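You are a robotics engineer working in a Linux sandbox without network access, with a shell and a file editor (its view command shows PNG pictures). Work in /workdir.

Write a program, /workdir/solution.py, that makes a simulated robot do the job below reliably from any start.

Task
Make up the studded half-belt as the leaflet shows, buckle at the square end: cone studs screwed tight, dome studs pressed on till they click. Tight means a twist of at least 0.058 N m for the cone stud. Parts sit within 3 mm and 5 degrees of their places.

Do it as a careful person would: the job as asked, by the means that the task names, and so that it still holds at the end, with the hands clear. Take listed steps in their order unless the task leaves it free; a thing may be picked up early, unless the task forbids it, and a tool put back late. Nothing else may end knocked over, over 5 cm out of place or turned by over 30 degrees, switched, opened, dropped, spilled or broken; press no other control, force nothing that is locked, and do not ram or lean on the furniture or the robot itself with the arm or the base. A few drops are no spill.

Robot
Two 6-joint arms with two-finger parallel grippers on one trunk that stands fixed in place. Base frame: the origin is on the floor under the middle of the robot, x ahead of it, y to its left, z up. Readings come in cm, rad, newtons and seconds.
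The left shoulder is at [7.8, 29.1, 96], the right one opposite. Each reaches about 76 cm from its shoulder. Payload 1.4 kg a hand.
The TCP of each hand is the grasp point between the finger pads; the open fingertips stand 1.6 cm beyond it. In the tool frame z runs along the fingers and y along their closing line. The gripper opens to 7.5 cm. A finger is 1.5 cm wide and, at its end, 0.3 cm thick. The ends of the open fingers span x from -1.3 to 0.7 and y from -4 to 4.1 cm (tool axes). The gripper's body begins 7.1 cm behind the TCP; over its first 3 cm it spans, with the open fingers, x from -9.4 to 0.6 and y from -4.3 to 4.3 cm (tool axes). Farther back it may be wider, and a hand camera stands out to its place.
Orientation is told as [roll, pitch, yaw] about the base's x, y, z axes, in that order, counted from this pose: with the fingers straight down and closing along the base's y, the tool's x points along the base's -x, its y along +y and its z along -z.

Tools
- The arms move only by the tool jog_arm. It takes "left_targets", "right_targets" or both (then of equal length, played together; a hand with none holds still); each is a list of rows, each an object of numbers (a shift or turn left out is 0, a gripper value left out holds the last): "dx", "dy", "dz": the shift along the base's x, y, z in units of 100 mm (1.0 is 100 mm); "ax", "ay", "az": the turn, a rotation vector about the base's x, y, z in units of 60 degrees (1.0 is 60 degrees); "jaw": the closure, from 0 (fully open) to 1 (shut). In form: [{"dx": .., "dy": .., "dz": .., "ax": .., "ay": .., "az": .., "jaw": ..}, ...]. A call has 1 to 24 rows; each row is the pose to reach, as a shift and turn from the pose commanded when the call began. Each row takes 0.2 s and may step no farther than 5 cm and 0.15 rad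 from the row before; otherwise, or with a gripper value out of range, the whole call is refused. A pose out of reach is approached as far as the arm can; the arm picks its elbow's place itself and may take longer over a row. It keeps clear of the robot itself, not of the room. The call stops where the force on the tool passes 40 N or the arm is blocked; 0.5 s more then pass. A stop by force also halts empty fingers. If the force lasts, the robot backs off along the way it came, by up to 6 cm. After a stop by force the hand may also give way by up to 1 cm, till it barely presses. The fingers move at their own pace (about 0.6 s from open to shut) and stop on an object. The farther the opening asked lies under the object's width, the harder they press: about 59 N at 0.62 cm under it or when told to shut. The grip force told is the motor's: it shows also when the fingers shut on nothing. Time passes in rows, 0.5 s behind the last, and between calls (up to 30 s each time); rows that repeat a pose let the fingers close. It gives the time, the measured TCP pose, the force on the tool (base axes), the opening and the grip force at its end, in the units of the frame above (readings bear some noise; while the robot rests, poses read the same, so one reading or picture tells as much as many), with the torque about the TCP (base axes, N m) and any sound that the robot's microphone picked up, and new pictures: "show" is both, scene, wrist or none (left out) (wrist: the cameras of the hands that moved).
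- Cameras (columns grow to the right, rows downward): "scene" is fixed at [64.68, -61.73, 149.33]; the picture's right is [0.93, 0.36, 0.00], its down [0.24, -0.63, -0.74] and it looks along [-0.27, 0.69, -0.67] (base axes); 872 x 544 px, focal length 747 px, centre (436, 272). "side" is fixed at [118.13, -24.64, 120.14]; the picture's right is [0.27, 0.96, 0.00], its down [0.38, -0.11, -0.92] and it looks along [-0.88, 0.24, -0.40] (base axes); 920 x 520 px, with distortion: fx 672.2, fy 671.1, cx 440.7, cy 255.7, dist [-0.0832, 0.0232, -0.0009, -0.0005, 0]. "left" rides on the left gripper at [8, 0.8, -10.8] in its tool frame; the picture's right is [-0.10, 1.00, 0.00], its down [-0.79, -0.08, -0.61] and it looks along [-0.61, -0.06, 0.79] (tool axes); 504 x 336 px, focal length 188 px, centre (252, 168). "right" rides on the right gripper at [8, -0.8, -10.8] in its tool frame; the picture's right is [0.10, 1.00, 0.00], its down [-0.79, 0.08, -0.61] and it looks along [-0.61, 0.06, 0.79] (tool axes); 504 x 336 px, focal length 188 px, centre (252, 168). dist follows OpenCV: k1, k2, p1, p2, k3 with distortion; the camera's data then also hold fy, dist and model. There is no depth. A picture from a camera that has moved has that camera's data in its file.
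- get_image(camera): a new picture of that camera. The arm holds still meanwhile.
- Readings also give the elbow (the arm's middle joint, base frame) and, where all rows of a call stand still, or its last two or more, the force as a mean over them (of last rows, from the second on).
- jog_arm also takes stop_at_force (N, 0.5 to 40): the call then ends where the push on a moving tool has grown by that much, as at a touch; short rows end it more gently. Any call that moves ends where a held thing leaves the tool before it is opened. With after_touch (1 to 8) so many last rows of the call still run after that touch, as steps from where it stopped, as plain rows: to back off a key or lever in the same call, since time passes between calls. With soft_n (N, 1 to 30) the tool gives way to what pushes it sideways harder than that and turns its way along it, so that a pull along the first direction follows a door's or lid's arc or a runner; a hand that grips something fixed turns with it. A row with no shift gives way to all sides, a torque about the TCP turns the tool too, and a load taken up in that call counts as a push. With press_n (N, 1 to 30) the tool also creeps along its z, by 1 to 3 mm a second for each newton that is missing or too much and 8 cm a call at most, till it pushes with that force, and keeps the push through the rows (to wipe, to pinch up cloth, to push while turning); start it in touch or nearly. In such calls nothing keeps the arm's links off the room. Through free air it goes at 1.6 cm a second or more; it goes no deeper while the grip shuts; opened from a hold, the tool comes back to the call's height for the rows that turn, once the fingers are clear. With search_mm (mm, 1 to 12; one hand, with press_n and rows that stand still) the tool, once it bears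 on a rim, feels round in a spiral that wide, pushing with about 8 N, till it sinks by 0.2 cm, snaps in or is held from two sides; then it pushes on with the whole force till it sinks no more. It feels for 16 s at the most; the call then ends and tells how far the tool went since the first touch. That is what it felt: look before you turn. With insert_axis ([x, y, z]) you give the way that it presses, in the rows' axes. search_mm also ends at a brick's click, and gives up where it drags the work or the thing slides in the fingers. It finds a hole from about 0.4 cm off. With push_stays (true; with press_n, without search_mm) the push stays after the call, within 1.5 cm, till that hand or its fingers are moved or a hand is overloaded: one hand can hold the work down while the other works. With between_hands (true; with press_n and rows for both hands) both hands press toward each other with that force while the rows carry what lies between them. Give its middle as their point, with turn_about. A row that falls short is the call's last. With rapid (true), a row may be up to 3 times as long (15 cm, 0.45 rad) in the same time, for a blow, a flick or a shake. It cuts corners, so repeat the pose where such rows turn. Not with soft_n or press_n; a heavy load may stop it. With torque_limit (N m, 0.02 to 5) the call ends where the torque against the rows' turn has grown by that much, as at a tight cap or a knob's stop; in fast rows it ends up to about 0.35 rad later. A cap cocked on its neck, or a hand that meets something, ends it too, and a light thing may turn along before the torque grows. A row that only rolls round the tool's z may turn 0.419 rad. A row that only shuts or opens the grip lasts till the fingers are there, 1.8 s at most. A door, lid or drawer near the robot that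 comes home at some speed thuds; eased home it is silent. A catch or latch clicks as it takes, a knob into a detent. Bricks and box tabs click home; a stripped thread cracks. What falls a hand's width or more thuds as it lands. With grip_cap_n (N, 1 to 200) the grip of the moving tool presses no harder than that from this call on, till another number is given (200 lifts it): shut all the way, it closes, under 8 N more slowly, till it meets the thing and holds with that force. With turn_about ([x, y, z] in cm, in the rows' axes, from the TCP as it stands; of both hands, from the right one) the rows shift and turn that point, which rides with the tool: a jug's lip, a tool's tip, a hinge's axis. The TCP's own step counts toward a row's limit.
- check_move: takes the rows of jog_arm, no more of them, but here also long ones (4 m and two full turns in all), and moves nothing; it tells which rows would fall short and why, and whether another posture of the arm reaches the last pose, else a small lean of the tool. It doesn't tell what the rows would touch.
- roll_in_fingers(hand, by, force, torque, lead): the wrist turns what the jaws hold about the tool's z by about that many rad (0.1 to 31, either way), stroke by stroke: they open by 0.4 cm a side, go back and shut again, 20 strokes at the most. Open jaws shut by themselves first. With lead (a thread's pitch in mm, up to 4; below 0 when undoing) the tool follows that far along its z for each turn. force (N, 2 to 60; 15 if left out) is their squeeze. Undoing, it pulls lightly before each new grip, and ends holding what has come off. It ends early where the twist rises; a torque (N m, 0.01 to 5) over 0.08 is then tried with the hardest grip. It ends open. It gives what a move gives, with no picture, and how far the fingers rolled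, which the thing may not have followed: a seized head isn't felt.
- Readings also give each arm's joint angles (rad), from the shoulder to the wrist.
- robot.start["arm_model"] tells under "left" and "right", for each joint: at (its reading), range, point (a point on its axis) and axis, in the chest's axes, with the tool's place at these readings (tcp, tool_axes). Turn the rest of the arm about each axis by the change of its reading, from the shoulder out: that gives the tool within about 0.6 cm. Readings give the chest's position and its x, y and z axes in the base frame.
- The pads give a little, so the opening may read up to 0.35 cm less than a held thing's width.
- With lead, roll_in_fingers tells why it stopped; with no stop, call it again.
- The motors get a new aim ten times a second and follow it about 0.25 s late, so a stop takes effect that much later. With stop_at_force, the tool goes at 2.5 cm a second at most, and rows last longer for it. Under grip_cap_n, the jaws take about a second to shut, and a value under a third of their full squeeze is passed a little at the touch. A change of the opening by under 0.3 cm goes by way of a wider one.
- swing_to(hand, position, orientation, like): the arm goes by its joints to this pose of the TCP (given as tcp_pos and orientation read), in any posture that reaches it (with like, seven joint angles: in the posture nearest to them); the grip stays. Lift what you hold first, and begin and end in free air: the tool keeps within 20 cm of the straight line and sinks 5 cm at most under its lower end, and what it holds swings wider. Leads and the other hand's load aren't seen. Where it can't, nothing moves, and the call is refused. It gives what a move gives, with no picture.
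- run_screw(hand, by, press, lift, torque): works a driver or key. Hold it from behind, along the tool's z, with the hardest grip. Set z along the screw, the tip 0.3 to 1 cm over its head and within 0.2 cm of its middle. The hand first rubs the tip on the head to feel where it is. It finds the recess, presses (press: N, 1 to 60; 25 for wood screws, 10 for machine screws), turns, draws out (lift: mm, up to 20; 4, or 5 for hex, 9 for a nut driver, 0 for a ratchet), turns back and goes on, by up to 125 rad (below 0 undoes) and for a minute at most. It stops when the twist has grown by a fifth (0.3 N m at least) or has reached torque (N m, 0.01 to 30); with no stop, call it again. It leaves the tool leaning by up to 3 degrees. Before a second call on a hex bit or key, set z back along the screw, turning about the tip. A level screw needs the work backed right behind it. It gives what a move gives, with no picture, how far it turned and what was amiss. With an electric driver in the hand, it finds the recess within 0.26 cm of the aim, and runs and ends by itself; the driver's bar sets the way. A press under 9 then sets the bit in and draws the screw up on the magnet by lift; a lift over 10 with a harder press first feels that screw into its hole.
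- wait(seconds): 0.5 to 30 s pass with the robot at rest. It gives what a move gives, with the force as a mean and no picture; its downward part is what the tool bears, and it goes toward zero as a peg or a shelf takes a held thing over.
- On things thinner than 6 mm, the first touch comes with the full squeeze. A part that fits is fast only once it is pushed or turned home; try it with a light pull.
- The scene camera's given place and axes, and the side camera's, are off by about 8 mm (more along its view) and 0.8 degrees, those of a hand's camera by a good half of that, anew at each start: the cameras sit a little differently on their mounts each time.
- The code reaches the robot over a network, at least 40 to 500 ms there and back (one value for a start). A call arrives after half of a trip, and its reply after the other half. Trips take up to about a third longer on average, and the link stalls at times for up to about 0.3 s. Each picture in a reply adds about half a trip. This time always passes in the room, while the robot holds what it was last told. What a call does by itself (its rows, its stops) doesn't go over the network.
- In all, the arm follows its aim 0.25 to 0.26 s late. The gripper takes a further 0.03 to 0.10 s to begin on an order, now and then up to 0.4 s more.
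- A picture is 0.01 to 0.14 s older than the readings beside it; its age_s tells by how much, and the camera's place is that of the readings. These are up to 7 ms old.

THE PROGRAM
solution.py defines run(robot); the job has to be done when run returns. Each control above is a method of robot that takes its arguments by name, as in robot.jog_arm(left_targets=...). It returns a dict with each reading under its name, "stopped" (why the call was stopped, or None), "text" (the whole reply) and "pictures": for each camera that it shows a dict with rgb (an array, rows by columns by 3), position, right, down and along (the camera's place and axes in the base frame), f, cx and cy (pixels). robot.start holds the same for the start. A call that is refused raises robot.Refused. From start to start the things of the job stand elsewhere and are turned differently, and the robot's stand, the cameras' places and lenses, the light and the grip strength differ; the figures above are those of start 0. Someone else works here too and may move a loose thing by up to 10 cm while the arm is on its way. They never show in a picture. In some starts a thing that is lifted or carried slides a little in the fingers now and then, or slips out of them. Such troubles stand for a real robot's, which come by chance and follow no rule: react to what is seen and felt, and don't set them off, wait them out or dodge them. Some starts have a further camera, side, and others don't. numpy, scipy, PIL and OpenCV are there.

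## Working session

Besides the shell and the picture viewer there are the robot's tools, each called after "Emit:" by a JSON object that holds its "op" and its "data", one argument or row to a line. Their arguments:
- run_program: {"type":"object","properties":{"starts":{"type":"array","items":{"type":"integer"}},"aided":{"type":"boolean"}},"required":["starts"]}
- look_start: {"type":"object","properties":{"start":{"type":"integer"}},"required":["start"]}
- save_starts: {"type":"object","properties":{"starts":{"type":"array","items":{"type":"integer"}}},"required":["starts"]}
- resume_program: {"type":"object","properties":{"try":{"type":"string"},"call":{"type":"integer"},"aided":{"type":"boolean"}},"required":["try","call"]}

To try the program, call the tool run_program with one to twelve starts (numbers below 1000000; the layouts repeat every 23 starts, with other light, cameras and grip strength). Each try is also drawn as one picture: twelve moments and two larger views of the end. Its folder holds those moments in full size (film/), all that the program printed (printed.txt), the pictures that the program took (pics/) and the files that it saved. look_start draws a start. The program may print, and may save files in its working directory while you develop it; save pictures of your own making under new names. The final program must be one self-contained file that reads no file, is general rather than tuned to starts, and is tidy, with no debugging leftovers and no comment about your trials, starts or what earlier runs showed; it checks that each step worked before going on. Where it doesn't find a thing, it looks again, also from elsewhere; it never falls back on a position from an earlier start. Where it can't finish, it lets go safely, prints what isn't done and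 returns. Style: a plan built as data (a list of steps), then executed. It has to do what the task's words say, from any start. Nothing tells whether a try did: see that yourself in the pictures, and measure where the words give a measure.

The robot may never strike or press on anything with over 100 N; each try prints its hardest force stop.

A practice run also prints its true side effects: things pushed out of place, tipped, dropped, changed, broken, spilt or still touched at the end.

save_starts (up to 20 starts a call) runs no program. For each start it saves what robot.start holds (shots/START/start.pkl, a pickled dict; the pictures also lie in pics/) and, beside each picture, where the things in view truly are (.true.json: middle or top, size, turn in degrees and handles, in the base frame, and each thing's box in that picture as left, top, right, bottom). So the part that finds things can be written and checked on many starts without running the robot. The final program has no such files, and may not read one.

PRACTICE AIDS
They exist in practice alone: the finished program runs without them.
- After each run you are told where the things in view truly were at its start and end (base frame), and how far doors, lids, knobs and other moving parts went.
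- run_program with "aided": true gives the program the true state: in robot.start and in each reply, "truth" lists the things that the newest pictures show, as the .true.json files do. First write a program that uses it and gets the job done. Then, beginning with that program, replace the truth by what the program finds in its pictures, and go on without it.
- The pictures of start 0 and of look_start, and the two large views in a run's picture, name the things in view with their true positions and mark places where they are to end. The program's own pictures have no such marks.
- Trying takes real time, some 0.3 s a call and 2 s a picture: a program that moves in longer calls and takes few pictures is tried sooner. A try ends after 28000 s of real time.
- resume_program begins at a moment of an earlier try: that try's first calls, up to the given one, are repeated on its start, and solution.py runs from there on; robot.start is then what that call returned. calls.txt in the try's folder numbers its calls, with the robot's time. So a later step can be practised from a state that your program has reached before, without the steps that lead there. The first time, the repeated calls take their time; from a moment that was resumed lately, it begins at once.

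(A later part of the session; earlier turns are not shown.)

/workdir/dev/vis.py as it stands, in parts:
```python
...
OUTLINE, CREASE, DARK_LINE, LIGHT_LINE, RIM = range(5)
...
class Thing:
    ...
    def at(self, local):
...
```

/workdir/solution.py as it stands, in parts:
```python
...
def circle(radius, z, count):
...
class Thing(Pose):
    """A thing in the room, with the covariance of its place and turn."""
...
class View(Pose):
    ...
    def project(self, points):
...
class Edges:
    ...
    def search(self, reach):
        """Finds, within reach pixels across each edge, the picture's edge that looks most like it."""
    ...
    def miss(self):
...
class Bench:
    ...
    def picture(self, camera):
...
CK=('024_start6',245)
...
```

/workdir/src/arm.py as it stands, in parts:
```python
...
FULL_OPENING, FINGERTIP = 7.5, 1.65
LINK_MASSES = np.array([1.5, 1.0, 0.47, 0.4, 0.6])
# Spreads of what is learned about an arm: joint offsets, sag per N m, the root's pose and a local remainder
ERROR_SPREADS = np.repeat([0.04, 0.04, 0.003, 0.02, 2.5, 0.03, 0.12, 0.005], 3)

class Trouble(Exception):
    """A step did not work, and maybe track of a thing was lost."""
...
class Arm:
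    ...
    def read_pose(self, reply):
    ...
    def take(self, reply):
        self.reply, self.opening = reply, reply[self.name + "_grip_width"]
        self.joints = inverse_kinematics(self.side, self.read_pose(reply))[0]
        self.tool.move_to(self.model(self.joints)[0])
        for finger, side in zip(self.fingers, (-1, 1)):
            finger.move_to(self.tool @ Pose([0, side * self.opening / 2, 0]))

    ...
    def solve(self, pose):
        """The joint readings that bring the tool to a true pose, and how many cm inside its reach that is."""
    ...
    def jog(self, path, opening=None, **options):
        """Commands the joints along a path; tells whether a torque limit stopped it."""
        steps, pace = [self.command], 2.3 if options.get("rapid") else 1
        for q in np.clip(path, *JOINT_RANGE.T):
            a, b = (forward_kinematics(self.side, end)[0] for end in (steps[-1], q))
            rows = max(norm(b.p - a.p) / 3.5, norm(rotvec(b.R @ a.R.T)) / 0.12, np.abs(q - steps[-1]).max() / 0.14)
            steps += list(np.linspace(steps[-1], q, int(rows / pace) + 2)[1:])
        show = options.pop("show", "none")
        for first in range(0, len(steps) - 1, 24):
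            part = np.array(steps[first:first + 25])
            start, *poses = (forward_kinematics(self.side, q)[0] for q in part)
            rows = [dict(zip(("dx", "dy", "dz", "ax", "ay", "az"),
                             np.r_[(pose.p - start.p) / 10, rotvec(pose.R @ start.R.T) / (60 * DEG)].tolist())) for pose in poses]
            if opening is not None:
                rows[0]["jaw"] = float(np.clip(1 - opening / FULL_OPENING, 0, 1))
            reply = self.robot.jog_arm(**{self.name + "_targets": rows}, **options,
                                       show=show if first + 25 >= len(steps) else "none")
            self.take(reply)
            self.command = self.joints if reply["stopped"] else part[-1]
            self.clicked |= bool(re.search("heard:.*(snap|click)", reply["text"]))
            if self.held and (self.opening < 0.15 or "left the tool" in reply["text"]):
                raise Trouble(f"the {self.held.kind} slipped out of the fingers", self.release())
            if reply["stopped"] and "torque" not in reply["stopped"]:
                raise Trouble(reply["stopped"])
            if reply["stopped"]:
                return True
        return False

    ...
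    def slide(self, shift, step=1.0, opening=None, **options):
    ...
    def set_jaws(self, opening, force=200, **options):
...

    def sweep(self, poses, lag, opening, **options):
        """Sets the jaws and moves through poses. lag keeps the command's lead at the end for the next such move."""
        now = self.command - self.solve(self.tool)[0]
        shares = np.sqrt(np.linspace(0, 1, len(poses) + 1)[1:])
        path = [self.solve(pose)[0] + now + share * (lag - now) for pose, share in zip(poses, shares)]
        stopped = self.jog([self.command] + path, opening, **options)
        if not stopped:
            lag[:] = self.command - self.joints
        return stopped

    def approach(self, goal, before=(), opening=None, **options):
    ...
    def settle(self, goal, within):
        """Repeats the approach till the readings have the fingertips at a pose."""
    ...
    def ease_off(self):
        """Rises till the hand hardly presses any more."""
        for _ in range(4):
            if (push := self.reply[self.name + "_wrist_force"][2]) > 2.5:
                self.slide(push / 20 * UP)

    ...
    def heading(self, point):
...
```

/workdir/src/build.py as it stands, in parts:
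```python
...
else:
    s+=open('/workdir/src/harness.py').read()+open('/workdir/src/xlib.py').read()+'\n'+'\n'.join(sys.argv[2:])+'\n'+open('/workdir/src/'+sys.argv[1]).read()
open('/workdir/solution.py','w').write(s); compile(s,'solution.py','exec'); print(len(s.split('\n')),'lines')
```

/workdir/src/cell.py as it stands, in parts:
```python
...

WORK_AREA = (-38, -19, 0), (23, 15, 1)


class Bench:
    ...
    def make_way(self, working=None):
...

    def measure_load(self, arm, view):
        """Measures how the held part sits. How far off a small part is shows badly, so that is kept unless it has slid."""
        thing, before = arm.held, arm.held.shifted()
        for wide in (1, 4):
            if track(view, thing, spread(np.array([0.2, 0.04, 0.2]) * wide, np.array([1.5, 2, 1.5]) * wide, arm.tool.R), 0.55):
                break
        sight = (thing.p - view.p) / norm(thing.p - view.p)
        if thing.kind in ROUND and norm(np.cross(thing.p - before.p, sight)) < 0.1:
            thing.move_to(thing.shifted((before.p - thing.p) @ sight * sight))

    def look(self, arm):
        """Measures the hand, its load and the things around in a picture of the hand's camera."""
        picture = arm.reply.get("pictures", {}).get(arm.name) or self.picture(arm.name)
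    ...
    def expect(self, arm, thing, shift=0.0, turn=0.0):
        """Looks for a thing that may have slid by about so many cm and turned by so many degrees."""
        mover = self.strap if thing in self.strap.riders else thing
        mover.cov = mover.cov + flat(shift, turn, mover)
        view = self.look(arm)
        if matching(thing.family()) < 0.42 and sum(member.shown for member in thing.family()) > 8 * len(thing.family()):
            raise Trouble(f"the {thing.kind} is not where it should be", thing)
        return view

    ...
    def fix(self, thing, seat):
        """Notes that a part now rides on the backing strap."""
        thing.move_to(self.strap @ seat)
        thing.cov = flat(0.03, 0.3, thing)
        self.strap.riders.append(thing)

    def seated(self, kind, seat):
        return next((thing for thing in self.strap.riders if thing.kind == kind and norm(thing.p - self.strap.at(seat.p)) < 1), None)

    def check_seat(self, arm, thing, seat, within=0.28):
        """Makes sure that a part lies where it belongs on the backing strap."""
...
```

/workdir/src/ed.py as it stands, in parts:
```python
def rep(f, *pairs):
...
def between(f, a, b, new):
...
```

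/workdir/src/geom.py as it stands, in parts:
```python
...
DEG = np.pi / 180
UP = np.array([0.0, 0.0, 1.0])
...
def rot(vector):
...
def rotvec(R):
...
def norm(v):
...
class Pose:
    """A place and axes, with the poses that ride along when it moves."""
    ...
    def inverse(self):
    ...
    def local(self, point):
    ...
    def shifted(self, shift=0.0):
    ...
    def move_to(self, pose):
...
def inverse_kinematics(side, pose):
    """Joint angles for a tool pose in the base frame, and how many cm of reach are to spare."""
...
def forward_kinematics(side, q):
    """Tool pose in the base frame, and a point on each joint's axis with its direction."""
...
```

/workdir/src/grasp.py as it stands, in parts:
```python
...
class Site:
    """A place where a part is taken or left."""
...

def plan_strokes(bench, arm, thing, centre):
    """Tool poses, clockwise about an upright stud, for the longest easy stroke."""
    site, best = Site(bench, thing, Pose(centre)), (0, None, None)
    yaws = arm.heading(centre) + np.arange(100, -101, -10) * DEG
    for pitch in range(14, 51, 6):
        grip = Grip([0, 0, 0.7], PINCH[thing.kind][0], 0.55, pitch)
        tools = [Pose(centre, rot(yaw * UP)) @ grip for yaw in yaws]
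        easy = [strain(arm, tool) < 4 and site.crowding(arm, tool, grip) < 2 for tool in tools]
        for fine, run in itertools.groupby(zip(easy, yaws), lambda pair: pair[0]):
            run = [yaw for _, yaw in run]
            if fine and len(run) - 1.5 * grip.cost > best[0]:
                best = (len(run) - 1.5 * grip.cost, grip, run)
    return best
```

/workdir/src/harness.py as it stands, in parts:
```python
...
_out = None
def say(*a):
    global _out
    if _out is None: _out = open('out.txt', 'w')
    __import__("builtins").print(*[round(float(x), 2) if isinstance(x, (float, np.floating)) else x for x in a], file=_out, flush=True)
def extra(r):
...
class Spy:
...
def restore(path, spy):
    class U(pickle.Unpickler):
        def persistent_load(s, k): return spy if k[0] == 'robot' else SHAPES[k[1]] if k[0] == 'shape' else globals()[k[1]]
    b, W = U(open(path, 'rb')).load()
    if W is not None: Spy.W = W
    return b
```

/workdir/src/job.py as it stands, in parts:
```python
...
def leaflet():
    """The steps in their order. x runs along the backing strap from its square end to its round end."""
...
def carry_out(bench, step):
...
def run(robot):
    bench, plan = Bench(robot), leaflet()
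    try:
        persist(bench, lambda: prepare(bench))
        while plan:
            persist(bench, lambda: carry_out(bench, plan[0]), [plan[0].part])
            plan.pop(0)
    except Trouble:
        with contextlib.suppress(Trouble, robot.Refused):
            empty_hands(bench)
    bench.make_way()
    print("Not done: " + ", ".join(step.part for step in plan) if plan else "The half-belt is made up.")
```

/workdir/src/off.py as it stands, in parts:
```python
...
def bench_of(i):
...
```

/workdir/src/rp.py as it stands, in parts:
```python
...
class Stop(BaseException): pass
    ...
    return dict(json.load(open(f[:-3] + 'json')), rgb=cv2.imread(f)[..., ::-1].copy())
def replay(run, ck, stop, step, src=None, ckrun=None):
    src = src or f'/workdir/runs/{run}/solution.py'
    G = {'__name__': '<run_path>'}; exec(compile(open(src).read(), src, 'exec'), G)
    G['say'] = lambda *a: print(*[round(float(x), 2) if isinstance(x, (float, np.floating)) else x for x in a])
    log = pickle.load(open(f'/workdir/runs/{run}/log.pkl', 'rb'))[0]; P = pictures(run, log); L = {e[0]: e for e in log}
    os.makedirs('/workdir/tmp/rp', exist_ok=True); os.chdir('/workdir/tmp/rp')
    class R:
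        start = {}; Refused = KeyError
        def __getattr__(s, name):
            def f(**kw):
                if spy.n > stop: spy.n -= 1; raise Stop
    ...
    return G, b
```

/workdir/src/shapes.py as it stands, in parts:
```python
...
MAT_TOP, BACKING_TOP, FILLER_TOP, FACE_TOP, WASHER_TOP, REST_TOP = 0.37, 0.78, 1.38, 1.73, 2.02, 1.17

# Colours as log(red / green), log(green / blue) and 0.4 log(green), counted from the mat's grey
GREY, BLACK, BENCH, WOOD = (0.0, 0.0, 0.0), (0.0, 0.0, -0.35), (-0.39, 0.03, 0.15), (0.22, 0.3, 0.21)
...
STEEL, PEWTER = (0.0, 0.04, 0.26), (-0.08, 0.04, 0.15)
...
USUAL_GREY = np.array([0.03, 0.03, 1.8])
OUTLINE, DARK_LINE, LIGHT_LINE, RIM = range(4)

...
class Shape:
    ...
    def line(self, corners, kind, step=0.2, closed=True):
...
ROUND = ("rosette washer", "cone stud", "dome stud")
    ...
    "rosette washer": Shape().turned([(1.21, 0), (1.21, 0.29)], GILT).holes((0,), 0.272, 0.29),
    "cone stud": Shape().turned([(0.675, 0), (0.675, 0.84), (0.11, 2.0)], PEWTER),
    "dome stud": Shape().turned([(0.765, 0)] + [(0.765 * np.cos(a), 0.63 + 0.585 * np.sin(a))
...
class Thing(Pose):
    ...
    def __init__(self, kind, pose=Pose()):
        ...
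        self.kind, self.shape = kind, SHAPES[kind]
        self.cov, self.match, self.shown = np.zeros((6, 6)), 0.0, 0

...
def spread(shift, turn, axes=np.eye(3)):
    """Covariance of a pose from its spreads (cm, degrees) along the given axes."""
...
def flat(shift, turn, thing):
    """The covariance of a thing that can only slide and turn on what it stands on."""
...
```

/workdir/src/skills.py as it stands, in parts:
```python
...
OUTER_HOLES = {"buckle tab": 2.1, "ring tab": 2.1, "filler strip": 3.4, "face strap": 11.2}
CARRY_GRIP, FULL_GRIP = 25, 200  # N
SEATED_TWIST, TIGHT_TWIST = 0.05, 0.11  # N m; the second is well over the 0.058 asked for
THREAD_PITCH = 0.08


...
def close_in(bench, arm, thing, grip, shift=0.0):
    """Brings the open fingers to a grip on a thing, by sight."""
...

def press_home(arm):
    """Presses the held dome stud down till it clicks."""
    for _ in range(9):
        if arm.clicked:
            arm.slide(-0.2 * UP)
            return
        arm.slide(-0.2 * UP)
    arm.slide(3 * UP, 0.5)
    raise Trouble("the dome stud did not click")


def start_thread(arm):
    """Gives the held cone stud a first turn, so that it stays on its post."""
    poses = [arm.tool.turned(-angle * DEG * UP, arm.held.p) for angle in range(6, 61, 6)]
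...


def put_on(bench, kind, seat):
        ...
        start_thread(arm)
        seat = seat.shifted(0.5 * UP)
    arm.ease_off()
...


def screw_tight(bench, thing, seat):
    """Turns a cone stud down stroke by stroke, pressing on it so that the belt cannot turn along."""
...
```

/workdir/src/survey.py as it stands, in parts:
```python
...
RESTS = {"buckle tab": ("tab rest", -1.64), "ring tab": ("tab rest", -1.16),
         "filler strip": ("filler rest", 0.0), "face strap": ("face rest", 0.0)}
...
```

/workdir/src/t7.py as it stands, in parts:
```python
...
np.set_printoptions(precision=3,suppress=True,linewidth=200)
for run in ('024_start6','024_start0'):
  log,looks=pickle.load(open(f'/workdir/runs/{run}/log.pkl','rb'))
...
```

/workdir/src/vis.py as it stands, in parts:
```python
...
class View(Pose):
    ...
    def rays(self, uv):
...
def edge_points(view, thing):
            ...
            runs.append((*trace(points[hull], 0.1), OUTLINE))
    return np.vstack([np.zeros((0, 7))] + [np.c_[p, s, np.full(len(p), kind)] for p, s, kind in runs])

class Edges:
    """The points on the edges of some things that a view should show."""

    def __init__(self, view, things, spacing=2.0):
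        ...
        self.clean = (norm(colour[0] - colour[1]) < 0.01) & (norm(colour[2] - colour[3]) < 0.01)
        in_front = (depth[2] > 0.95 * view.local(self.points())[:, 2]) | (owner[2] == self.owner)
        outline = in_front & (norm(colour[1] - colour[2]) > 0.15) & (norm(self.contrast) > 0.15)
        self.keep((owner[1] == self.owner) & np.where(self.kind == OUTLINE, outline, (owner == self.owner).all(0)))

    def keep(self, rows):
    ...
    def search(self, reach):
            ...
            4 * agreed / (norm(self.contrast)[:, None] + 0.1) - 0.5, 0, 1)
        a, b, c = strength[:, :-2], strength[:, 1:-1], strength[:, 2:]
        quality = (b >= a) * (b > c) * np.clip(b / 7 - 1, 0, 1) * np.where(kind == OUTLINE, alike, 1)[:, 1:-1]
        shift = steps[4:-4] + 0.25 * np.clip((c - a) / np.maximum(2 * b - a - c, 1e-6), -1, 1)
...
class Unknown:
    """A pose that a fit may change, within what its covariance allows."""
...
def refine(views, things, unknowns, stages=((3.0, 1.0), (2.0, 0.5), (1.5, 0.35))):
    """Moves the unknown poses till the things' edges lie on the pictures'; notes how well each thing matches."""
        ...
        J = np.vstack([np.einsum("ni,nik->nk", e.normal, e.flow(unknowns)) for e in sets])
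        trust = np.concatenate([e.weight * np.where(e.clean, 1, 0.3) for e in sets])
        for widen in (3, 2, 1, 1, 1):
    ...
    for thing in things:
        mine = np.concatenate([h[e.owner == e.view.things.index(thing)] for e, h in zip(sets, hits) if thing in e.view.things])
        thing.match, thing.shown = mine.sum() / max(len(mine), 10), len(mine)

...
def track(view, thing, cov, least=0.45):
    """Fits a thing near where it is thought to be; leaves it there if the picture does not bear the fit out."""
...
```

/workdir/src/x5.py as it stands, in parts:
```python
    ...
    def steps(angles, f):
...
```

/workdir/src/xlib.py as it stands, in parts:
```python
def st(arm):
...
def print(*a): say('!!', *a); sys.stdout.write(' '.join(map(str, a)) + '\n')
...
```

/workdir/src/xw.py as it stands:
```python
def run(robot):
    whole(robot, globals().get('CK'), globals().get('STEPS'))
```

```bash
cd /workdir/src; cat ed.py
python - <<'P'
from ed import *
rep('arm.py','''            a, b = (forward_kinematics(self.side, end)[0] for end in (steps[-1], q))
            rows = max(norm(b.p - a.p) / 3.5, norm(rotvec(b.R @ a.R.T)) / 0.12, np.abs(q - steps[-1]).max() / 0.14)
''','''            marks = [forward_kinematics(self.side, mark)[0] for mark in np.linspace(steps[-1], q, 5)]
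            strides = norm(np.reshape([b - a for a, b in zip(marks, marks[1:])], (4, 2, 3)))
            rows = max((4 * strides / [3.8, 0.125]).max(), np.abs(q - steps[-1]).max() / 0.14)
''',
'''LINK_MASSES = np.array([1.5, 1.0, 0.47, 0.4, 0.6])
''','''LINK_MASSES = np.array([1.5, 1.0, 0.47, 0.4, 0.6])
JOINT_STIFFNESS = np.repeat([40000.0, 5000.0], 3)  # N cm / rad
''',
'''    def sweep(self, poses''','''    def pressing(self, poses, force, **options):
        """Moves through poses while the fingertips press straight down with about a force, which they must already do."""
        path = [self.solve(pose)[0] for pose in [self.tool] + poses]
        path = [q + force * self.give(q) for q in path]
        return self.jog(path[1:] + (self.command - path[0]), **options)

    def give(self, q):
        """How far the command must lead each joint for the fingertips to press straight down with 1 N."""
        pose, points, axes = forward_kinematics(self.side, q)
        return np.cross(pose.at(FINGERTIP * UP) - points, axes)[:, 2] / JOINT_STIFFNESS

    def press(self, force):
        """Changes the downward push by about so many newtons."""
        self.jog([self.command + share * force * self.give(self.joints) for share in (0.5, 1)])

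    def sweep(self, poses''',
'''        stopped = self.jog([self.command] + path, opening, **options)
        if not stopped:
            lag[:] = self.command - self.joints
        return stopped
''','''        self.jog([self.command] + path, opening, **options)
        lag += 0.6 * (self.command - self.joints - lag)
''',
'''            if (push := self.reply[self.name + "_wrist_force"][2]) > 2.5:
                self.slide(push / 20 * UP)''','''            if self.push > 2.5:
                self.slide(self.push / 20 * UP)''',
'''        self.joints = inverse_kinematics(self.side, self.read_pose(reply))[0]
''','''        self.push, self.twist = reply[self.name + "_wrist_force"][2], reply[self.name + "_torque"][2]
        self.joints = inverse_kinematics(self.side, self.read_pose(reply))[0]
''')
rep('shapes.py','''self.cov, self.match, self.shown = np.zeros((6, 6)), 0.0, 0''','''self.cov, self.match, self.shown, self.covered = np.zeros((6, 6)), 0.0, 0, False''',
'''# Colours as log''','''WORK_AREA = (-38, -19, -1), (23, 15, 1)

# Colours as log''')
rep('cell.py','''WORK_AREA = (-38, -19, 0), (23, 15, 1)

''','',
'''        mover = self.strap if thing in self.strap.riders else thing
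        mover.cov = mover.cov + flat(shift, turn, mover)
''','''        thing = self.strap if thing in self.strap.riders else thing
        thing.cov = thing.cov + flat(shift, turn, thing)
''',
'''        self.strap.riders.append(thing)
''','''        for rider in self.strap.riders:
            rider.covered |= thing.kind == "face strap"
        self.strap.riders.append(thing)
''')
rep('vis.py','''    return np.vstack([np.zeros((0, 7))] + [np.c_[p, s, np.full(len(p), kind)] for p, s, kind in runs])''',
'''    return np.vstack([np.zeros((0, 7))] + [np.c_[p, s, np.full(len(p), kind)] for p, s, kind in runs if not thing.covered])''',
'''        in_front = (depth[2]''','''        rays = view.rays(self.uv)
        ground = view.p + rays * view.p[2] / np.maximum(-rays[:, 2:], 1e-3)
        self.vague = (owner[2] < 0) & (np.clip(ground, *WORK_AREA) != ground).any(1)
        in_front = (depth[2]''',
'''np.where(kind == OUTLINE, alike, 1)[:, 1:-1]''','''alike[:, 1:-1]''',
'''        a, b, c = strength[:, :-2]''','''        alike[(self.kind != OUTLINE) | self.vague] = 1
        a, b, c = strength[:, :-2]''',
'''np.where(e.clean, 1, 0.3)''','''np.where(e.clean & ~e.vague, 1, 0.3)''',
'''        mine = np.concatenate([h[e.owner == e.view.things.index(thing)] for e, h in zip(sets, hits) if thing in e.view.things])
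''','''        mine = np.concatenate([hit[(e.owner == e.view.things.index(thing)) & (~e.vague | (e.weight > 0.3))]
                               for e, hit in zip(sets, hits) if thing in e.view.things])
''',
'''    """The points on the edges of some things that a view should show."""''','''    """The points on the edges of some things that a view should show. What lies behind the vague ones is not known."""''')
rep('grasp.py','''def plan_strokes(bench, arm, thing, centre):
    """Tool poses, clockwise about an upright stud, for the longest easy stroke."""
    site, best = Site(bench, thing, Pose(centre)), (0, None, None)
    yaws = arm.heading(centre) + np.arange(100, -101, -10) * DEG
    for pitch in range(14, 51, 6):
        grip''','''def plan_strokes(bench, thing, centre):
    """The arm, the grip and the first and last bearing for the longest easy clockwise stroke about an upright stud."""
    site, worth, best = Site(bench, thing, Pose(centre)), -np.inf, None
    for arm, pitch in itertools.product(bench.arms, range(14, 51, 4)):
        yaws = arm.heading(centre) + np.arange(80, -81, -5) * DEG
        grip''','''            if fine and len(run) - 1.5 * grip.cost > best[0]:
                best = (len(run) - 1.5 * grip.cost, grip, run)
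''','''            if fine and len(run) > 4 and len(run) - 2 * grip.cost > worth:
                worth, best = len(run) - 2 * grip.cost, (arm, grip, run[0], run[-1])
''')
s=open('skills.py').read()
s=s[:s.index('def screw_tight')]+'''class Strokes:
    """Turns a cone stud that stands on its post, stroke by stroke. The stud's height keeps count of the turns."""

    def __init__(self, bench, thing, seat):
        self.bench, self.thing, self.seat = bench, thing, seat
        plan = plan_strokes(bench, thing, bench.strap.at(seat.p) + 0.15 * UP)
        if not plan:
            raise Trouble("no hand can turn the cone stud")
        self.arm, self.grip, self.first, self.last = plan
        say('   strokes', self.arm.name, (self.first - self.last) / DEG, 'pitch', 180 - self.grip.tilt / DEG)
        thing.move_to(Pose(thing.p, rot((self.first + self.last) / 2 * UP)))
        close_in(bench, self.arm, thing, self.grip, (seat.p[2] + 0.3 - thing.p[2]) * UP)
        self.lags = np.tile(self.arm.command - self.arm.joints, (2, 1))

    @property
    def bearing(self):
        middle = (self.first + self.last) / 2
        return middle + (Pose(R=rot(-middle * UP)) @ self.arm.tool @ self.grip.inverse()).yaw

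    @property
    def turns_left(self):
        return (self.thing.p[2] - self.seat.p[2]) / THREAD_PITCH

    def arc(self, end, step=15 * DEG, lift=0.3):
        angles = np.linspace(self.bearing, end, int(abs(end - self.bearing) / step) + 2)[1:]
        return [Pose(self.bench.strap.at(self.seat.p) + lift * UP, rot(angle * UP)) @ self.grip for angle in angles]

    def swing_back(self, end, look):
        self.arm.sweep(self.arc(end), self.lags[0], self.grip.opening, rapid=True, grip_cap_n=FULL_GRIP,
                       show="wrist" if look else "none")
        if look:
            self.bench.expect(self.arm, self.thing, 0.3, 2)

    def count(self, angle):
        self.thing.move_to(self.thing.shifted(-min(angle / (2 * np.pi), self.turns_left) * THREAD_PITCH * UP))

    def run_down(self):
        """Spins the stud down with light, quick strokes, till it is about to seat."""
        for stroke in range(80):
            if self.turns_left < 0.4 + (self.first - self.last) / (2 * np.pi):
                return
            self.swing_back(self.first, look=stroke % 5 == 1)
            say('    back', self.arm.tool.p - self.arc(self.bearing)[0].p, end='')
            self.arm.sweep(self.arc(self.last), self.lags[1], self.grip.width - 0.35, rapid=True)
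            if abs(self.arm.opening - self.grip.width) < 0.25:
                self.count(self.first - self.bearing)
            say(' fwd', self.arm.tool.p - self.arc(self.bearing)[0].p, self.turns_left, self.arm.opening, self.arm.reply['t'])
        raise Trouble("the fingers do not get hold of the cone stud")

    def twist(self, end, limit):
        """Turns while pressing down, so that the belt cannot turn along; tells whether the stud resists beyond a limit."""
        self.arm.press(HOLD_DOWN)
        stopped = self.arm.pressing(self.arc(end, 4 * DEG), HOLD_DOWN, torque_limit=limit)
        say('    twist', limit, stopped, (self.bearing - end) / DEG, self.arm.twist, st(self.arm))
        if stopped:
            return True
        twist = self.arm.twist
        self.arm.press(-HOLD_DOWN)
        return twist > limit + WRIST_FRICTION

    def tighten(self):
        """Turns on with the full grip till the stud resists, and makes sure that it resists a second time."""
        middle, half = (self.first + self.last) / 2, min((self.first - self.last) / 2, 45 * DEG)
        for _ in range(int((self.turns_left + 2.5) * np.pi / half)):
            self.swing_back(middle + half, look=True)
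            self.arm.settle(self.arc(middle + half, lift=0.15)[-1], (0.2, 0.2, 0.12))
            self.arm.set_jaws(0, FULL_GRIP)
            if abs(self.arm.opening - self.grip.width) > 0.3:
                continue
            if self.twist(middle - half, TIGHT_TWIST) and self.twist(self.bearing - 24 * DEG, PROOF_TWIST):
                return
            self.count(2 * half)
        raise Trouble("the cone stud does not get tight")


def screw_tight(bench, thing, seat):
    strokes = Strokes(bench, thing, seat)
    strokes.run_down()
    strokes.tighten()
    strokes.arm.set_jaws(strokes.grip.opening)
    strokes.arm.slide(3 * UP, show="wrist")
    bench.check_seat(strokes.arm, thing, seat, 0.2)
'''
s=s.replace('''CARRY_GRIP, FULL_GRIP = 25, 200  # N
SEATED_TWIST, TIGHT_TWIST = 0.05, 0.11  # N m; the second is well over the 0.058 asked for
THREAD_PITCH = 0.08
''','''CARRY_GRIP, FULL_GRIP, HOLD_DOWN = 25, 200, 8  # N
TIGHT_TWIST, PROOF_TWIST, WRIST_FRICTION = 0.11, 0.08, 0.1  # N m; the task asks for 0.058 at least
THREAD_PITCH, THREAD_TURNS = 0.08, 5.8
''').replace("seat = seat.shifted(0.5 * UP)","seat = seat.shifted(THREAD_TURNS * THREAD_PITCH * UP)")
open('skills.py','w').write(s)
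between('skills.py','def press_home','def start_thread','''def press_home(arm):
    """Presses the held dome stud down till it clicks."""
    for _ in range(5):
        if arm.clicked:
            return
        arm.press(5)
    if not arm.clicked:
        arm.press(-25)
        arm.slide(2 * UP, 0.5)
        raise Trouble("the dome stud did not click")


''')
rep('job.py','''    bench.make_way()
    print("Not''','''    with contextlib.suppress(Trouble, robot.Refused):
        bench.make_way()
    print("Not''')
rep('harness.py','def say(*a):','def say(*a, **k):','file=_out, flush=True)','file=_out, flush=True, **k)')
P
sed -n '/^def press_home/,/^def put_on/p' skills.py
```

```text
def rep(f, *pairs):
    p = '/workdir/src/' + f; s = open(p).read()
    for a, b in zip(pairs[::2], pairs[1::2]):
        assert s.count(a) == 1, (f, s.count(a), a[:70])
        s = s.replace(a, b)
    open(p, 'w').write(s)
def between(f, a, b, new):
    p = '/workdir/src/' + f; s = open(p).read()
    assert s.count(a) == 1, (f, s.count(a), a)
    i = s.index(a); j = s.index(b, i + 1) if b else len(s)
    open(p, 'w').write(s[:i] + new + s[j:])
def press_home(arm):
    """Presses the held dome stud down till it clicks."""
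    for _ in range(5):
        if arm.clicked:
            return
        arm.press(5)
    if not arm.clicked:
        arm.press(-25)
        arm.slide(2 * UP, 0.5)
        raise Trouble("the dome stud did not click")


def start_thread(arm):
    """Gives the held cone stud a first turn, so that it stays on its post."""
    poses = [arm.tool.turned(-angle * DEG * UP, arm.held.p) for angle in range(6, 61, 6)]
    arm.along(list(itertools.takewhile(lambda pose: arm.solve(pose)[1] > 0.8, poses)))


def put_on(bench, kind, seat):
```

```bash
cd /workdir/src; export OPENBLAS_NUM_THREADS=1; python - <<'P'
from ed import *
between('skills.py','def start_thread','def put_on','')
rep('skills.py','        start_thread(arm)\n','','0.08, 5.8','0.08, 5.9')
rep('harness.py','''    if W is not None: Spy.W = W
''','''    if W is not None: Spy.W = W
    Thing.covered = False
''')
P
python build.py xw.py; python - <<'P' | cut -c1-170
from rp import *
G,b=replay('024_start0',125,151,6,'/workdir/solution.py')
P
python mont.py 3 1.5 380,160,680,380 ../tmp/rp/v/{131,134,142,144,151}l.jpg
```

```text
1705 lines
  take Grip left cost 0.7 pitch 30 roll 0 at [0.   0.   0.75] from [  8.99 -11.94   0.  ] to [11.28 -0.04  3.17] spare 7.1 2.3
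  look#126 l [0.04 0.06 0.1 ] 0.2 M0.92 
  look#128 l [-0.01  0.01 -0.07] 0.1 M0.87 
   got #130 F[ 0.1 -0.5 -2.2] T[ 0.   -0.03  0.01] w1.29 g20.5
  look#131 l [0.04 0.02 0.03] 0.3 M0.95 held [-0.01 -0.   -0.01] [-0.19 -0.02  0.12] m=0.74 [true-est [-0.09 -0.05 -0.01] foot 4.0 tilt 0 yaw -64.0]
  look#134 l [-0.04 -0.01 -0.  ] 0.0 M0.94 held [0.08 0.01 0.05] [ 0.24 -0.17 -0.15] m=0.72 [true-est [-0.07 -0.08  0.1 ] foot 3.1 tilt 0 yaw -64.0]Traceback (most recent call last):
  File "<stdin>", line 2, in <module>
  File "/workdir/src/rp.py", line 25, in replay
    try: G['_carry_out'](b, G['leaflet']()[step])
         ~~~~~~~~~~~~~~~^^^^^^^^^^^^^^^^^^^^^^^^^
  File "/workdir/solution.py", line 1538, in carry_out
    thing = bench.seated(step.part, seat) or put_on(bench, step.part, seat)
                                             ~~~~~~^^^^^^^^^^^^^^^^^^^^^^^^
  File "/workdir/solution.py", line 1422, in put_on
    thread_on(bench, arm, seat)
    ~~~~~~~~~^^^^^^^^^^^^^^^^^^
  File "/workdir/solution.py", line 1379, in thread_on
    line_up(bench, arm, above.shifted(aside))
    ~~~~~~~^^^^^^^^^^^^^^^^^^^^^^^^^^^^^^^^^^
  File "/workdir/solution.py", line 1362, in line_up
    bench.expect(arm, bench.strap)
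    ~~~~~~~~~~~~^^^^^^^^^^^^^^^^^^
  File "/workdir/solution.py", line 1078, in expect
    view = self.look(arm)
  File "/workdir/solution.py", line 1642, in look
    view = _look(b, arm, *a, **k)
  File "/workdir/solution.py", line 1047, in look
    picture = arm.reply.get("pictures", {}).get(arm.name) or self.picture(arm.name)
                                                             ~~~~~~~~~~~~^^^^^^^^^^
  File "/workdir/solution.py", line 976, in picture
    return self.robot.get_image(camera=camera)["pictures"][camera]
           ~~~~~~~~~~~~~~~~~~~~^^^^^^^^^^^^^^^
  File "/workdir/solution.py", line 1608, in f
    r = getattr(s._r, name)(**kw)
  File "/workdir/src/rp.py", line 21, in f
    n, nm, _, r = L[spy.n]; assert nm == name, (n, nm, name)
                                   ^^^^^^^^^^
AssertionError: (136, 'jog_arm', 'get_image')
[ WARN:0@0.015] global loadsave.cpp:275 findDecoder imread_('../tmp/rp/v/142l.jpg'): can't open/read file: check file path/integrity
Traceback (most recent call last):
  File "/workdir/src/mont.py", line 18, in <module>
    a=list(map(int,crop.split(',')));i=i[a[1]:a[3],a[0]:a[2]]
                                       ~^^^^^^^^^^^^^^^^^^^^^
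TypeError: 'NoneType' object is not subscriptable
```

View /workdir/tmp/m.png

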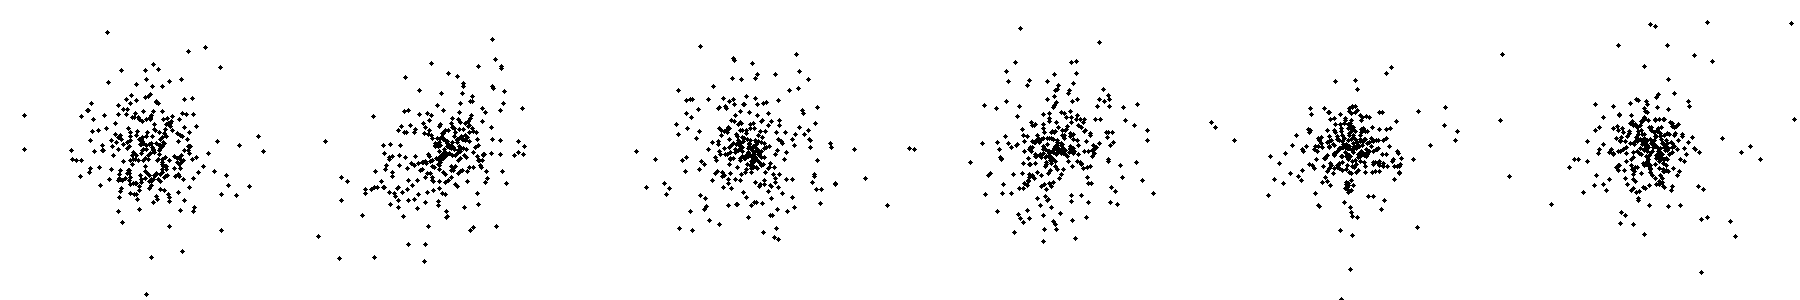

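```bash
cd /workdir/src; export OPENBLAS_NUM_THREADS=1; python - <<'P'
from ed import *
rep('rp.py','''    try: G['_carry_out']''','''    if snap:
        G['say'] = lambda *a, **k: 0; old = G['Bench'].look
        def look(b, arm):
            if not arm.reply.get('pictures', {}).get(arm.name): arm.reply = dict(arm.reply, pictures={arm.name: b.picture(arm.name)})
            b.who, b.tr = arm.name, spy.truth; G['checkpoint'](b); return old(b, arm)
        G['Bench'].look = look
    try: G['_carry_out']''','ckrun=None)','ckrun=None, snap=False)','lambda *a: print(','lambda *a, **k: print(')
open('rp.py','a').write('''def code(src='/workdir/solution.py'):
    G = {'__name__': '<run_path>'}; exec(compile(open(src).read(), src, 'exec'), G)
    G['say'] = lambda *a, **k: print(*[round(float(x), 2) if isinstance(x, (float, np.floating)) else x for x in a], **k)
    os.makedirs('/workdir/tmp/rp', exist_ok=True); os.chdir('/workdir/tmp/rp'); return G
def snap(G, n, path=None):
    class R: start = {}; Refused = KeyError
    spy = G['Spy'](R, n); b = G['restore'](path or f'/workdir/tmp/rp/ck/{n}.pkl', spy); spy.truth = getattr(b, 'tr', None)
    return b, b.arms[getattr(b, 'who', '') == 'right']
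def zoom(G, view, p, half=22, sc=8):
    u, v = np.rint(view.project(p)).astype(int) - half; u, v = max(u, 0), max(v, 0)
    im = cv2.resize(np.ascontiguousarray(view.rgb[v:v + 2 * half, u:u + 2 * half, ::-1].astype(np.uint8)), None, fx=sc, fy=sc, interpolation=cv2.INTER_CUBIC)
    e = G['Edges'](view, view.things).search(1.5)
    for uv, w, m in zip(e.uv, e.weight, e.miss()):
        cv2.circle(im, tuple(int(round(k)) for k in (uv - [u, v] + .5) * sc - .5), 1, (255, 0, 0) if w < 0.3 else (0, 255, 0) if abs(m) < 0.5 else (0, 0, 255), -1)
    return im
def show(ims, cols=5):
    h, w = max(i.shape[0] for i in ims), max(i.shape[1] for i in ims); cols = min(cols, len(ims))
    ims = [np.pad(i, ((0, h - i.shape[0]), (0, w - i.shape[1]), (0, 0))) for i in ims] + [np.zeros((h, w, 3), np.uint8)] * (-len(ims) % cols)
    cv2.imwrite('/workdir/tmp/m.png', np.vstack([np.hstack(ims[i:i + cols]) for i in range(0, len(ims), cols)]))
''')
P
python - <<'P' | cut -c1-170
from rp import *
replay('024_start0',125,159,6,snap=True)
G=code(); ims=[]
for n in (128,131,134,142,144,151,156,159):
    b,arm=snap(G,n); v=b.look(arm); ims.append(zoom(G,v,arm.tool.at([0,0,1 if n!=156 else 3])))
show(ims,4)
P
```

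```text
Trouble the cone stud is not where it should be
  look#128 l [-0.01  0.01 -0.07] 0.1 M0.87 
  look#131 l [0.03 0.02 0.04] 0.3 M0.95 held [-0.01 -0.   -0.  ] [-0.19 -0.02  0.12] m=0.74 [true-est [-0.08 -0.04 -0.01] foot 4.0 tilt 0 yaw -64.0]
  look#134 l [-0.04 -0.01 -0.01] 0.1 M0.94 held [0.07 0.   0.04] [ 0.15 -0.07 -0.08] m=0.67 [true-est [-0.08 -0.07  0.08] foot 3.1 tilt 0 yaw -64.0]
  look#142 l [-0.05  0.13 -0.03] 0.1 M0.96 held [ 0.05 -0.    0.03] [ 0.04 -0.14 -0.03] m=0.71 [true-est [-0.03 -0.04  0.17] foot 3.1 tilt 0 yaw -60.0]
  look#144 l [0.02 0.02 0.02] 0.0 M0.94 held [-0.08 -0.01 -0.07] [-0.06  0.12  0.04] m=0.69 [true-est [-0.08 -0.09  0.09] foot 3.5 tilt 0 yaw -60.0]
  look#151 l [ 0.05 -0.01  0.15] 0.2 M0.93 held [ 0.11 -0.    0.1 ] [ 0.13 -0.11 -0.08] m=0.71 [true-est [-0.08 -0.03  0.26] foot 2.5 tilt 0 yaw -57.0]
  look#156 l [-0.15 -0.16 -0.26] 0.2 M0.86 
  look#159 l [-0.03  0.01  0.01] 0.1 M0.87 
```

View /workdir/tmp/m.png

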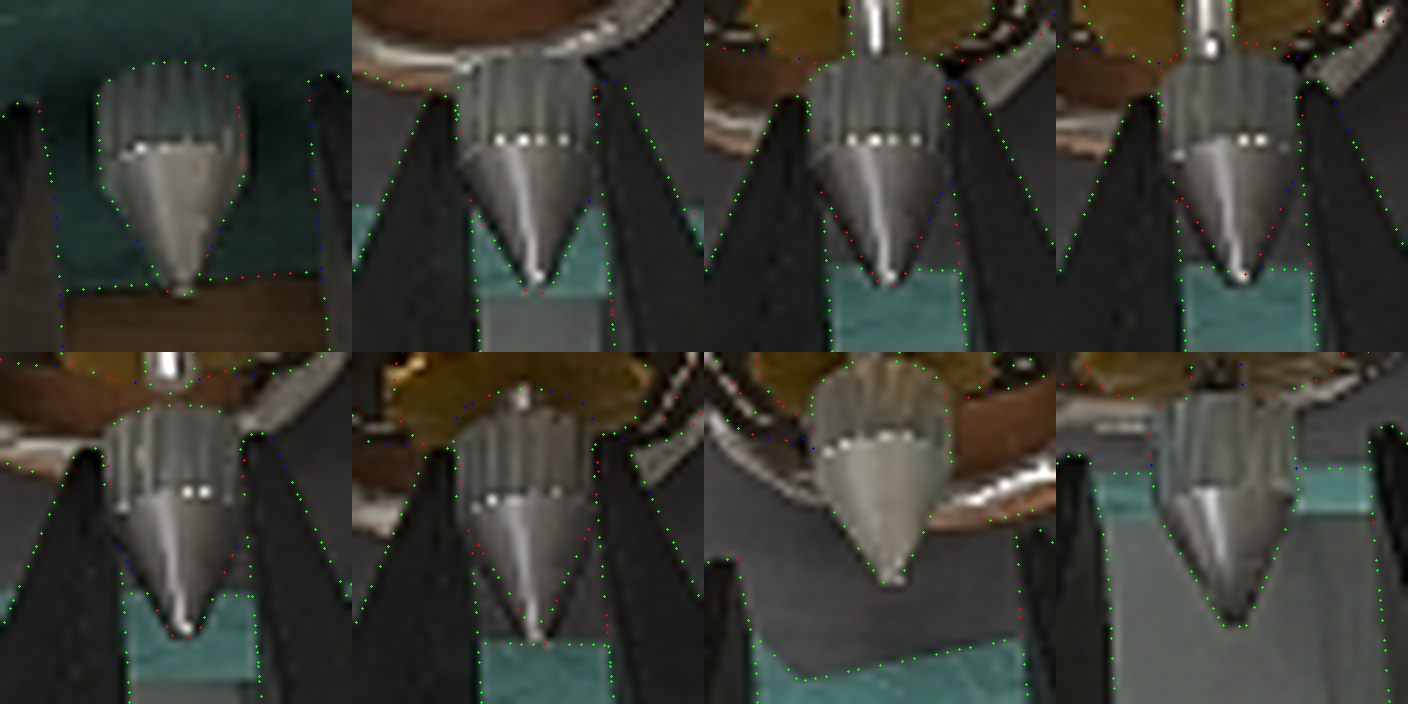

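```bash
cd /workdir/src; export OPENBLAS_NUM_THREADS=1; python - <<'P'
from ed import *
between('cell.py','    def measure_load','    def look','''    def measure_load(self, arm, view):
        """Measures how the held part sits. A small part shows badly, so it has slid only if that fits clearly better."""
        thing, least = arm.held, 0.55
        if thing.kind in ROUND:
            refine([view], [thing], [Unknown(thing, spread(0.015, 0.3))], ((1.5, 0.5),))
            least = max(least, thing.match + 0.15)
        for wide in (1, 4):
            cov = spread(np.array([0.2, 0.04, 0.2]) * wide, np.array([1.5, 2, 1.5]) * wide, arm.tool.R)
            if least > 0.95 or track(view, thing, cov, least) or least > 0.7:
                break

''')
rep('cell.py','''        return next((thing for thing in self.strap.riders if thing.kind == kind and norm(thing.p - self.strap.at(seat.p)) < 1), None)
''','''        """The part that is on a seat's post already, if any. A stud that is seen standing there can only be on it."""
        for thing in self.things:
            off = self.strap.local(thing.p) - seat.p
            if thing.kind == kind and norm(off) < 1 and thing.tilt < 20 * DEG:
                if "stud" in kind and thing not in self.strap.riders:
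                    self.fix(thing, seat.shifted(max(off[2] - 0.15, 0) * UP))
                if thing in self.strap.riders:
                    return thing
        return None
''')
P
python build.py xw.py; python - <<'P' | cut -c1-170
from rp import *
G=code(); ims=[]
b0,a0=snap(G,131); g=a0.tool.inverse()@a0.held
for n in (131,134,139,142,144,151):
    b,arm=snap(G,n); arm.held.move_to(arm.tool@g); v=b.look(arm); g=arm.tool.inverse()@arm.held
P
cat off.py; python - <<'P'
from off import *
from skills import *
for i in range(23):
    b=bench_of(i); o=[]
    b.things=[t for t in b.things if t.kind not in RESTS and 'stud' not in t.kind]
    for k,x,z in (('buckle tab',-9.1,BACKING_TOP),('face strap',0,FILLER_TOP)):
        t=Thing(k); b.things.append(t); b.fix(t,Pose([x,0,z]))
    for x in (11.2,7,-7,-11.2):
        p=plan_strokes(b,Thing('cone stud'),b.strap.at([x,0,2.0]))
        o.append(p and f"{p[0].name[0]}{(p[2]-p[3])/DEG:.0f}/{180-p[1].tilt/DEG:.0f}")
    print(i,*o,end=' | ')
P
```

```text
1714 lines
  look#131 l [0.03 0.02 0.04] 0.3 M0.95 held [-0. -0.  0.] [-0.01 -0.    0.  ] m=0.71 [true-est [-0.07 -0.05 -0.  ] foot 4.0 tilt 0 yaw -64.0]
  look#134 l [-0.04 -0.01 -0.01] 0.1 M0.94 held [0.06 0.   0.09] [ 0.35 -0.16 -0.22] m=0.71 [true-est [-0.1  -0.09  0.13] foot 3.1 tilt 0 yaw -64.0]
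  look#139 l [ 0.03 -0.11 -0.02] 0.1 M0.94 held [ 0. -0.  0.] [ 0.01 -0.   -0.01] m=0.75 [true-est [-0.06 -0.13  0.11] foot 3.1 tilt 0 yaw -60.0]
  look#142 l [-0.05  0.13 -0.03] 0.1 M0.96 held [ 0. -0.  0.] [ 0.01 -0.   -0.01] m=0.70 [true-est [-0.06 -0.06  0.13] foot 3.1 tilt 0 yaw -60.0]
  look#144 l [0.02 0.02 0.02] 0.0 M0.94 held [-0. -0. -0.] [ 0.01  0.   -0.01] m=0.73 [true-est [-0.07 -0.1   0.14] foot 3.5 tilt 0 yaw -60.0]
  look#151 l [ 0.05 -0.01  0.15] 0.2 M0.93 held [ 0. -0.  0.] [-0. -0.  0.] m=0.71 [true-est [-0.1  -0.05  0.16] foot 2.5 tilt 0 yaw -57.0]
from grasp import *
from dbg import *
class R0: pass
def bench_of(i):
    r=R0(); r.start=pickle.load(open(f'/workdir/shots/{i}/start.pkl','rb'))
    b=Bench(r); W,things,cam=layout(i)
    b.things=things; b.mat,b.strap=things[:2]; b.scene=View(r.start['pictures']['scene'],cam)
    for a in b.arms: a.base=W; a.take(r.start)
    return b
def gdesc(grip):
    y,r,p=Rotation.from_matrix(grip.R@DOWN).as_euler('ZXY')/DEG
    return -p,r,grip.at([0,0,1.2])[0]
0 l120/46 l140/34 l160/14 l160/14 | 1 r100/46 r120/46 l140/30 l160/14 | 2 r120/46 r130/42 l160/14 l160/14 | 3 r160/14 r160/14 l160/22 l160/14 | 4 l120/46 l140/34 l160/14 l160/14 | 5 r160/14 r160/14 l160/22 l160/14 | 6 r100/46 l110/46 l160/14 l160/14 | 7 r100/46 l110/46 l160/14 l160/14 | 8 r140/38 l150/26 l160/14 l160/14 | 9 r120/46 r130/42 l160/14 l160/14 | 10 r140/38 l150/30 l160/14 l160/14 | 11 r100/46 l110/46 l160/14 l160/14 | 12 r160/14 r160/14 l160/22 l160/14 | 13 r120/46 r130/42 l160/14 l160/14 | 14 r120/46 r130/42 l160/14 l160/14 | 15 r100/46 l110/46 l160/14 l160/14 | 16 r160/14 r160/14 l160/14 l160/14 | 17 r100/46 r120/46 l140/30 l160/14 | 18 r100/46 r120/46 l140/30 l160/14 | 19 r100/46 l110/46 l160/14 l160/14 | 20 r120/46 r130/42 l160/14 l160/14 | 21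 r80/46 r90/46 l160/14 l160/14 | 22 l110/46 l130/38 l160/14 l160/14 | 
```

```bash
cd /workdir/src; export OPENBLAS_NUM_THREADS=1; python - <<'P'
from ed import *
rep('shapes.py','OUTLINE, DARK_LINE, LIGHT_LINE, RIM = range(4)','OUTLINE, DARK_LINE, LIGHT_LINE, RIM, CREASE = range(5)',
'''(0.11, 2.0)], PEWTER),''','''(0.11, 2.0)], PEWTER).line(circle(0.66, 0.84, 24), CREASE, 0.12),''')
rep('vis.py','''        self.keep((owner[1] == self.owner) & np.where(self.kind == OUTLINE, outline, (owner == self.owner).all(0)))
''','''        inside = (owner == self.owner).all(0) & (depth[1] + depth[2] > 2 * distance - 0.4)
        self.keep((owner[1] == self.owner) & np.where(self.kind == OUTLINE, outline, inside))
''','''        in_front = (depth[2] > 0.95 * view.local(self.points())[:, 2])''','''        distance = view.local(self.points())[:, 2]
        in_front = (depth[2] > 0.95 * distance)''')
P
python build.py xw.py; python - <<'P' | cut -c1-170
from rp import *
G=code(); ims=[]
b0,a0=snap(G,131); g=a0.tool.inverse()@a0.held
for n in (131,134,142,144,151):
    b,arm=snap(G,n); arm.held.move_to(arm.tool@g); v=b.look(arm); g=arm.tool.inverse()@arm.held;  ims.append(zoom(G,v,arm.tool.at([0,0,1]),20))
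show(ims)
P
```

```text
1716 lines
  look#131 l [0.03 0.02 0.04] 0.3 M0.95 held [0.05 0.   0.04] [ 0.08 -0.16 -0.04] m=0.87 [true-est [-0.05 -0.04  0.05] foot 4.0 tilt 0 yaw -64.0]
  look#134 l [-0.04 -0.01 -0.01] 0.1 M0.94 held [-0. -0.  0.] [-0. -0.  0.] m=0.72 [true-est [-0.09 -0.07  0.08] foot 3.1 tilt 0 yaw -64.0]
  look#142 l [-0.05  0.13 -0.03] 0.1 M0.96 held [-0. -0. -0.] [ 0.01  0.01 -0.  ] m=0.68 [true-est [-0.05 -0.05  0.07] foot 3.1 tilt 0 yaw -60.0]
  look#144 l [0.02 0.02 0.02] 0.0 M0.94 held [-0. -0. -0.] [ 0.    0.01 -0.  ] m=0.77 [true-est [-0.06 -0.09  0.08] foot 3.5 tilt 0 yaw -60.0]
  look#151 l [ 0.05 -0.01  0.15] 0.2 M0.92 held [-0. -0. -0.] [-0.01  0.02  0.01] m=0.70 [true-est [-0.09 -0.04  0.1 ] foot 2.5 tilt 0 yaw -57.0]
```

View /workdir/tmp/m.png

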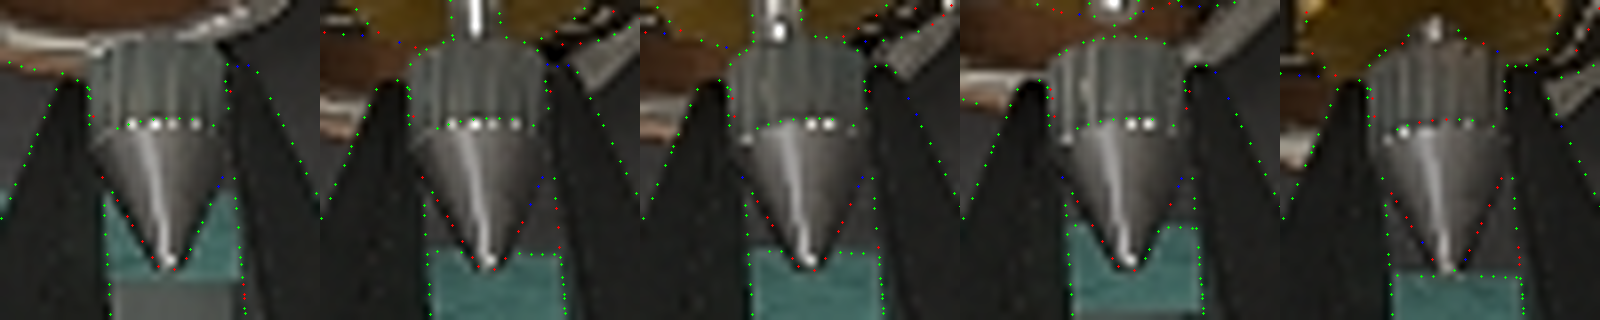

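```bash
cd /workdir/src; sed -i 's/circle(0.66, 0.84, 24)/circle(0.66, 0.89, 24)/' shapes.py; cat > x5.py <<'E'
def run(robot):
    spy = Spy(robot, CK[1]); b = restore(f'/workdir/runs/{CK[0]}/ck/{CK[1]}.pkl', spy)
    arm = b.arms[1]; t = b.strap.riders[-1]; seat = Pose([11.2, 0, WASHER_TOP])
    for r in b.strap.riders[:3]: r.covered = True
    try:
        arm.take(arm.reply); t.move_to(b.strap @ seat); s = Strokes(b, t, seat)
        for k in range(5):
            s.swing_back(s.last, False); arm.set_jaws(0); arm.press(8); arm.pressing(s.arc(s.first), 8); arm.press(-8)
        arm.set_jaws(2.6); arm.slide(3 * UP); t.move_to(t.shifted(0.08 * 1.2 * UP))
        for i in (6, 10): carry_out(b, leaflet()[i])
    except Exception: say(traceback.format_exc())
E
python build.py x5.py "CK=('024_start6',245)"
```

```text
1725 lines
```

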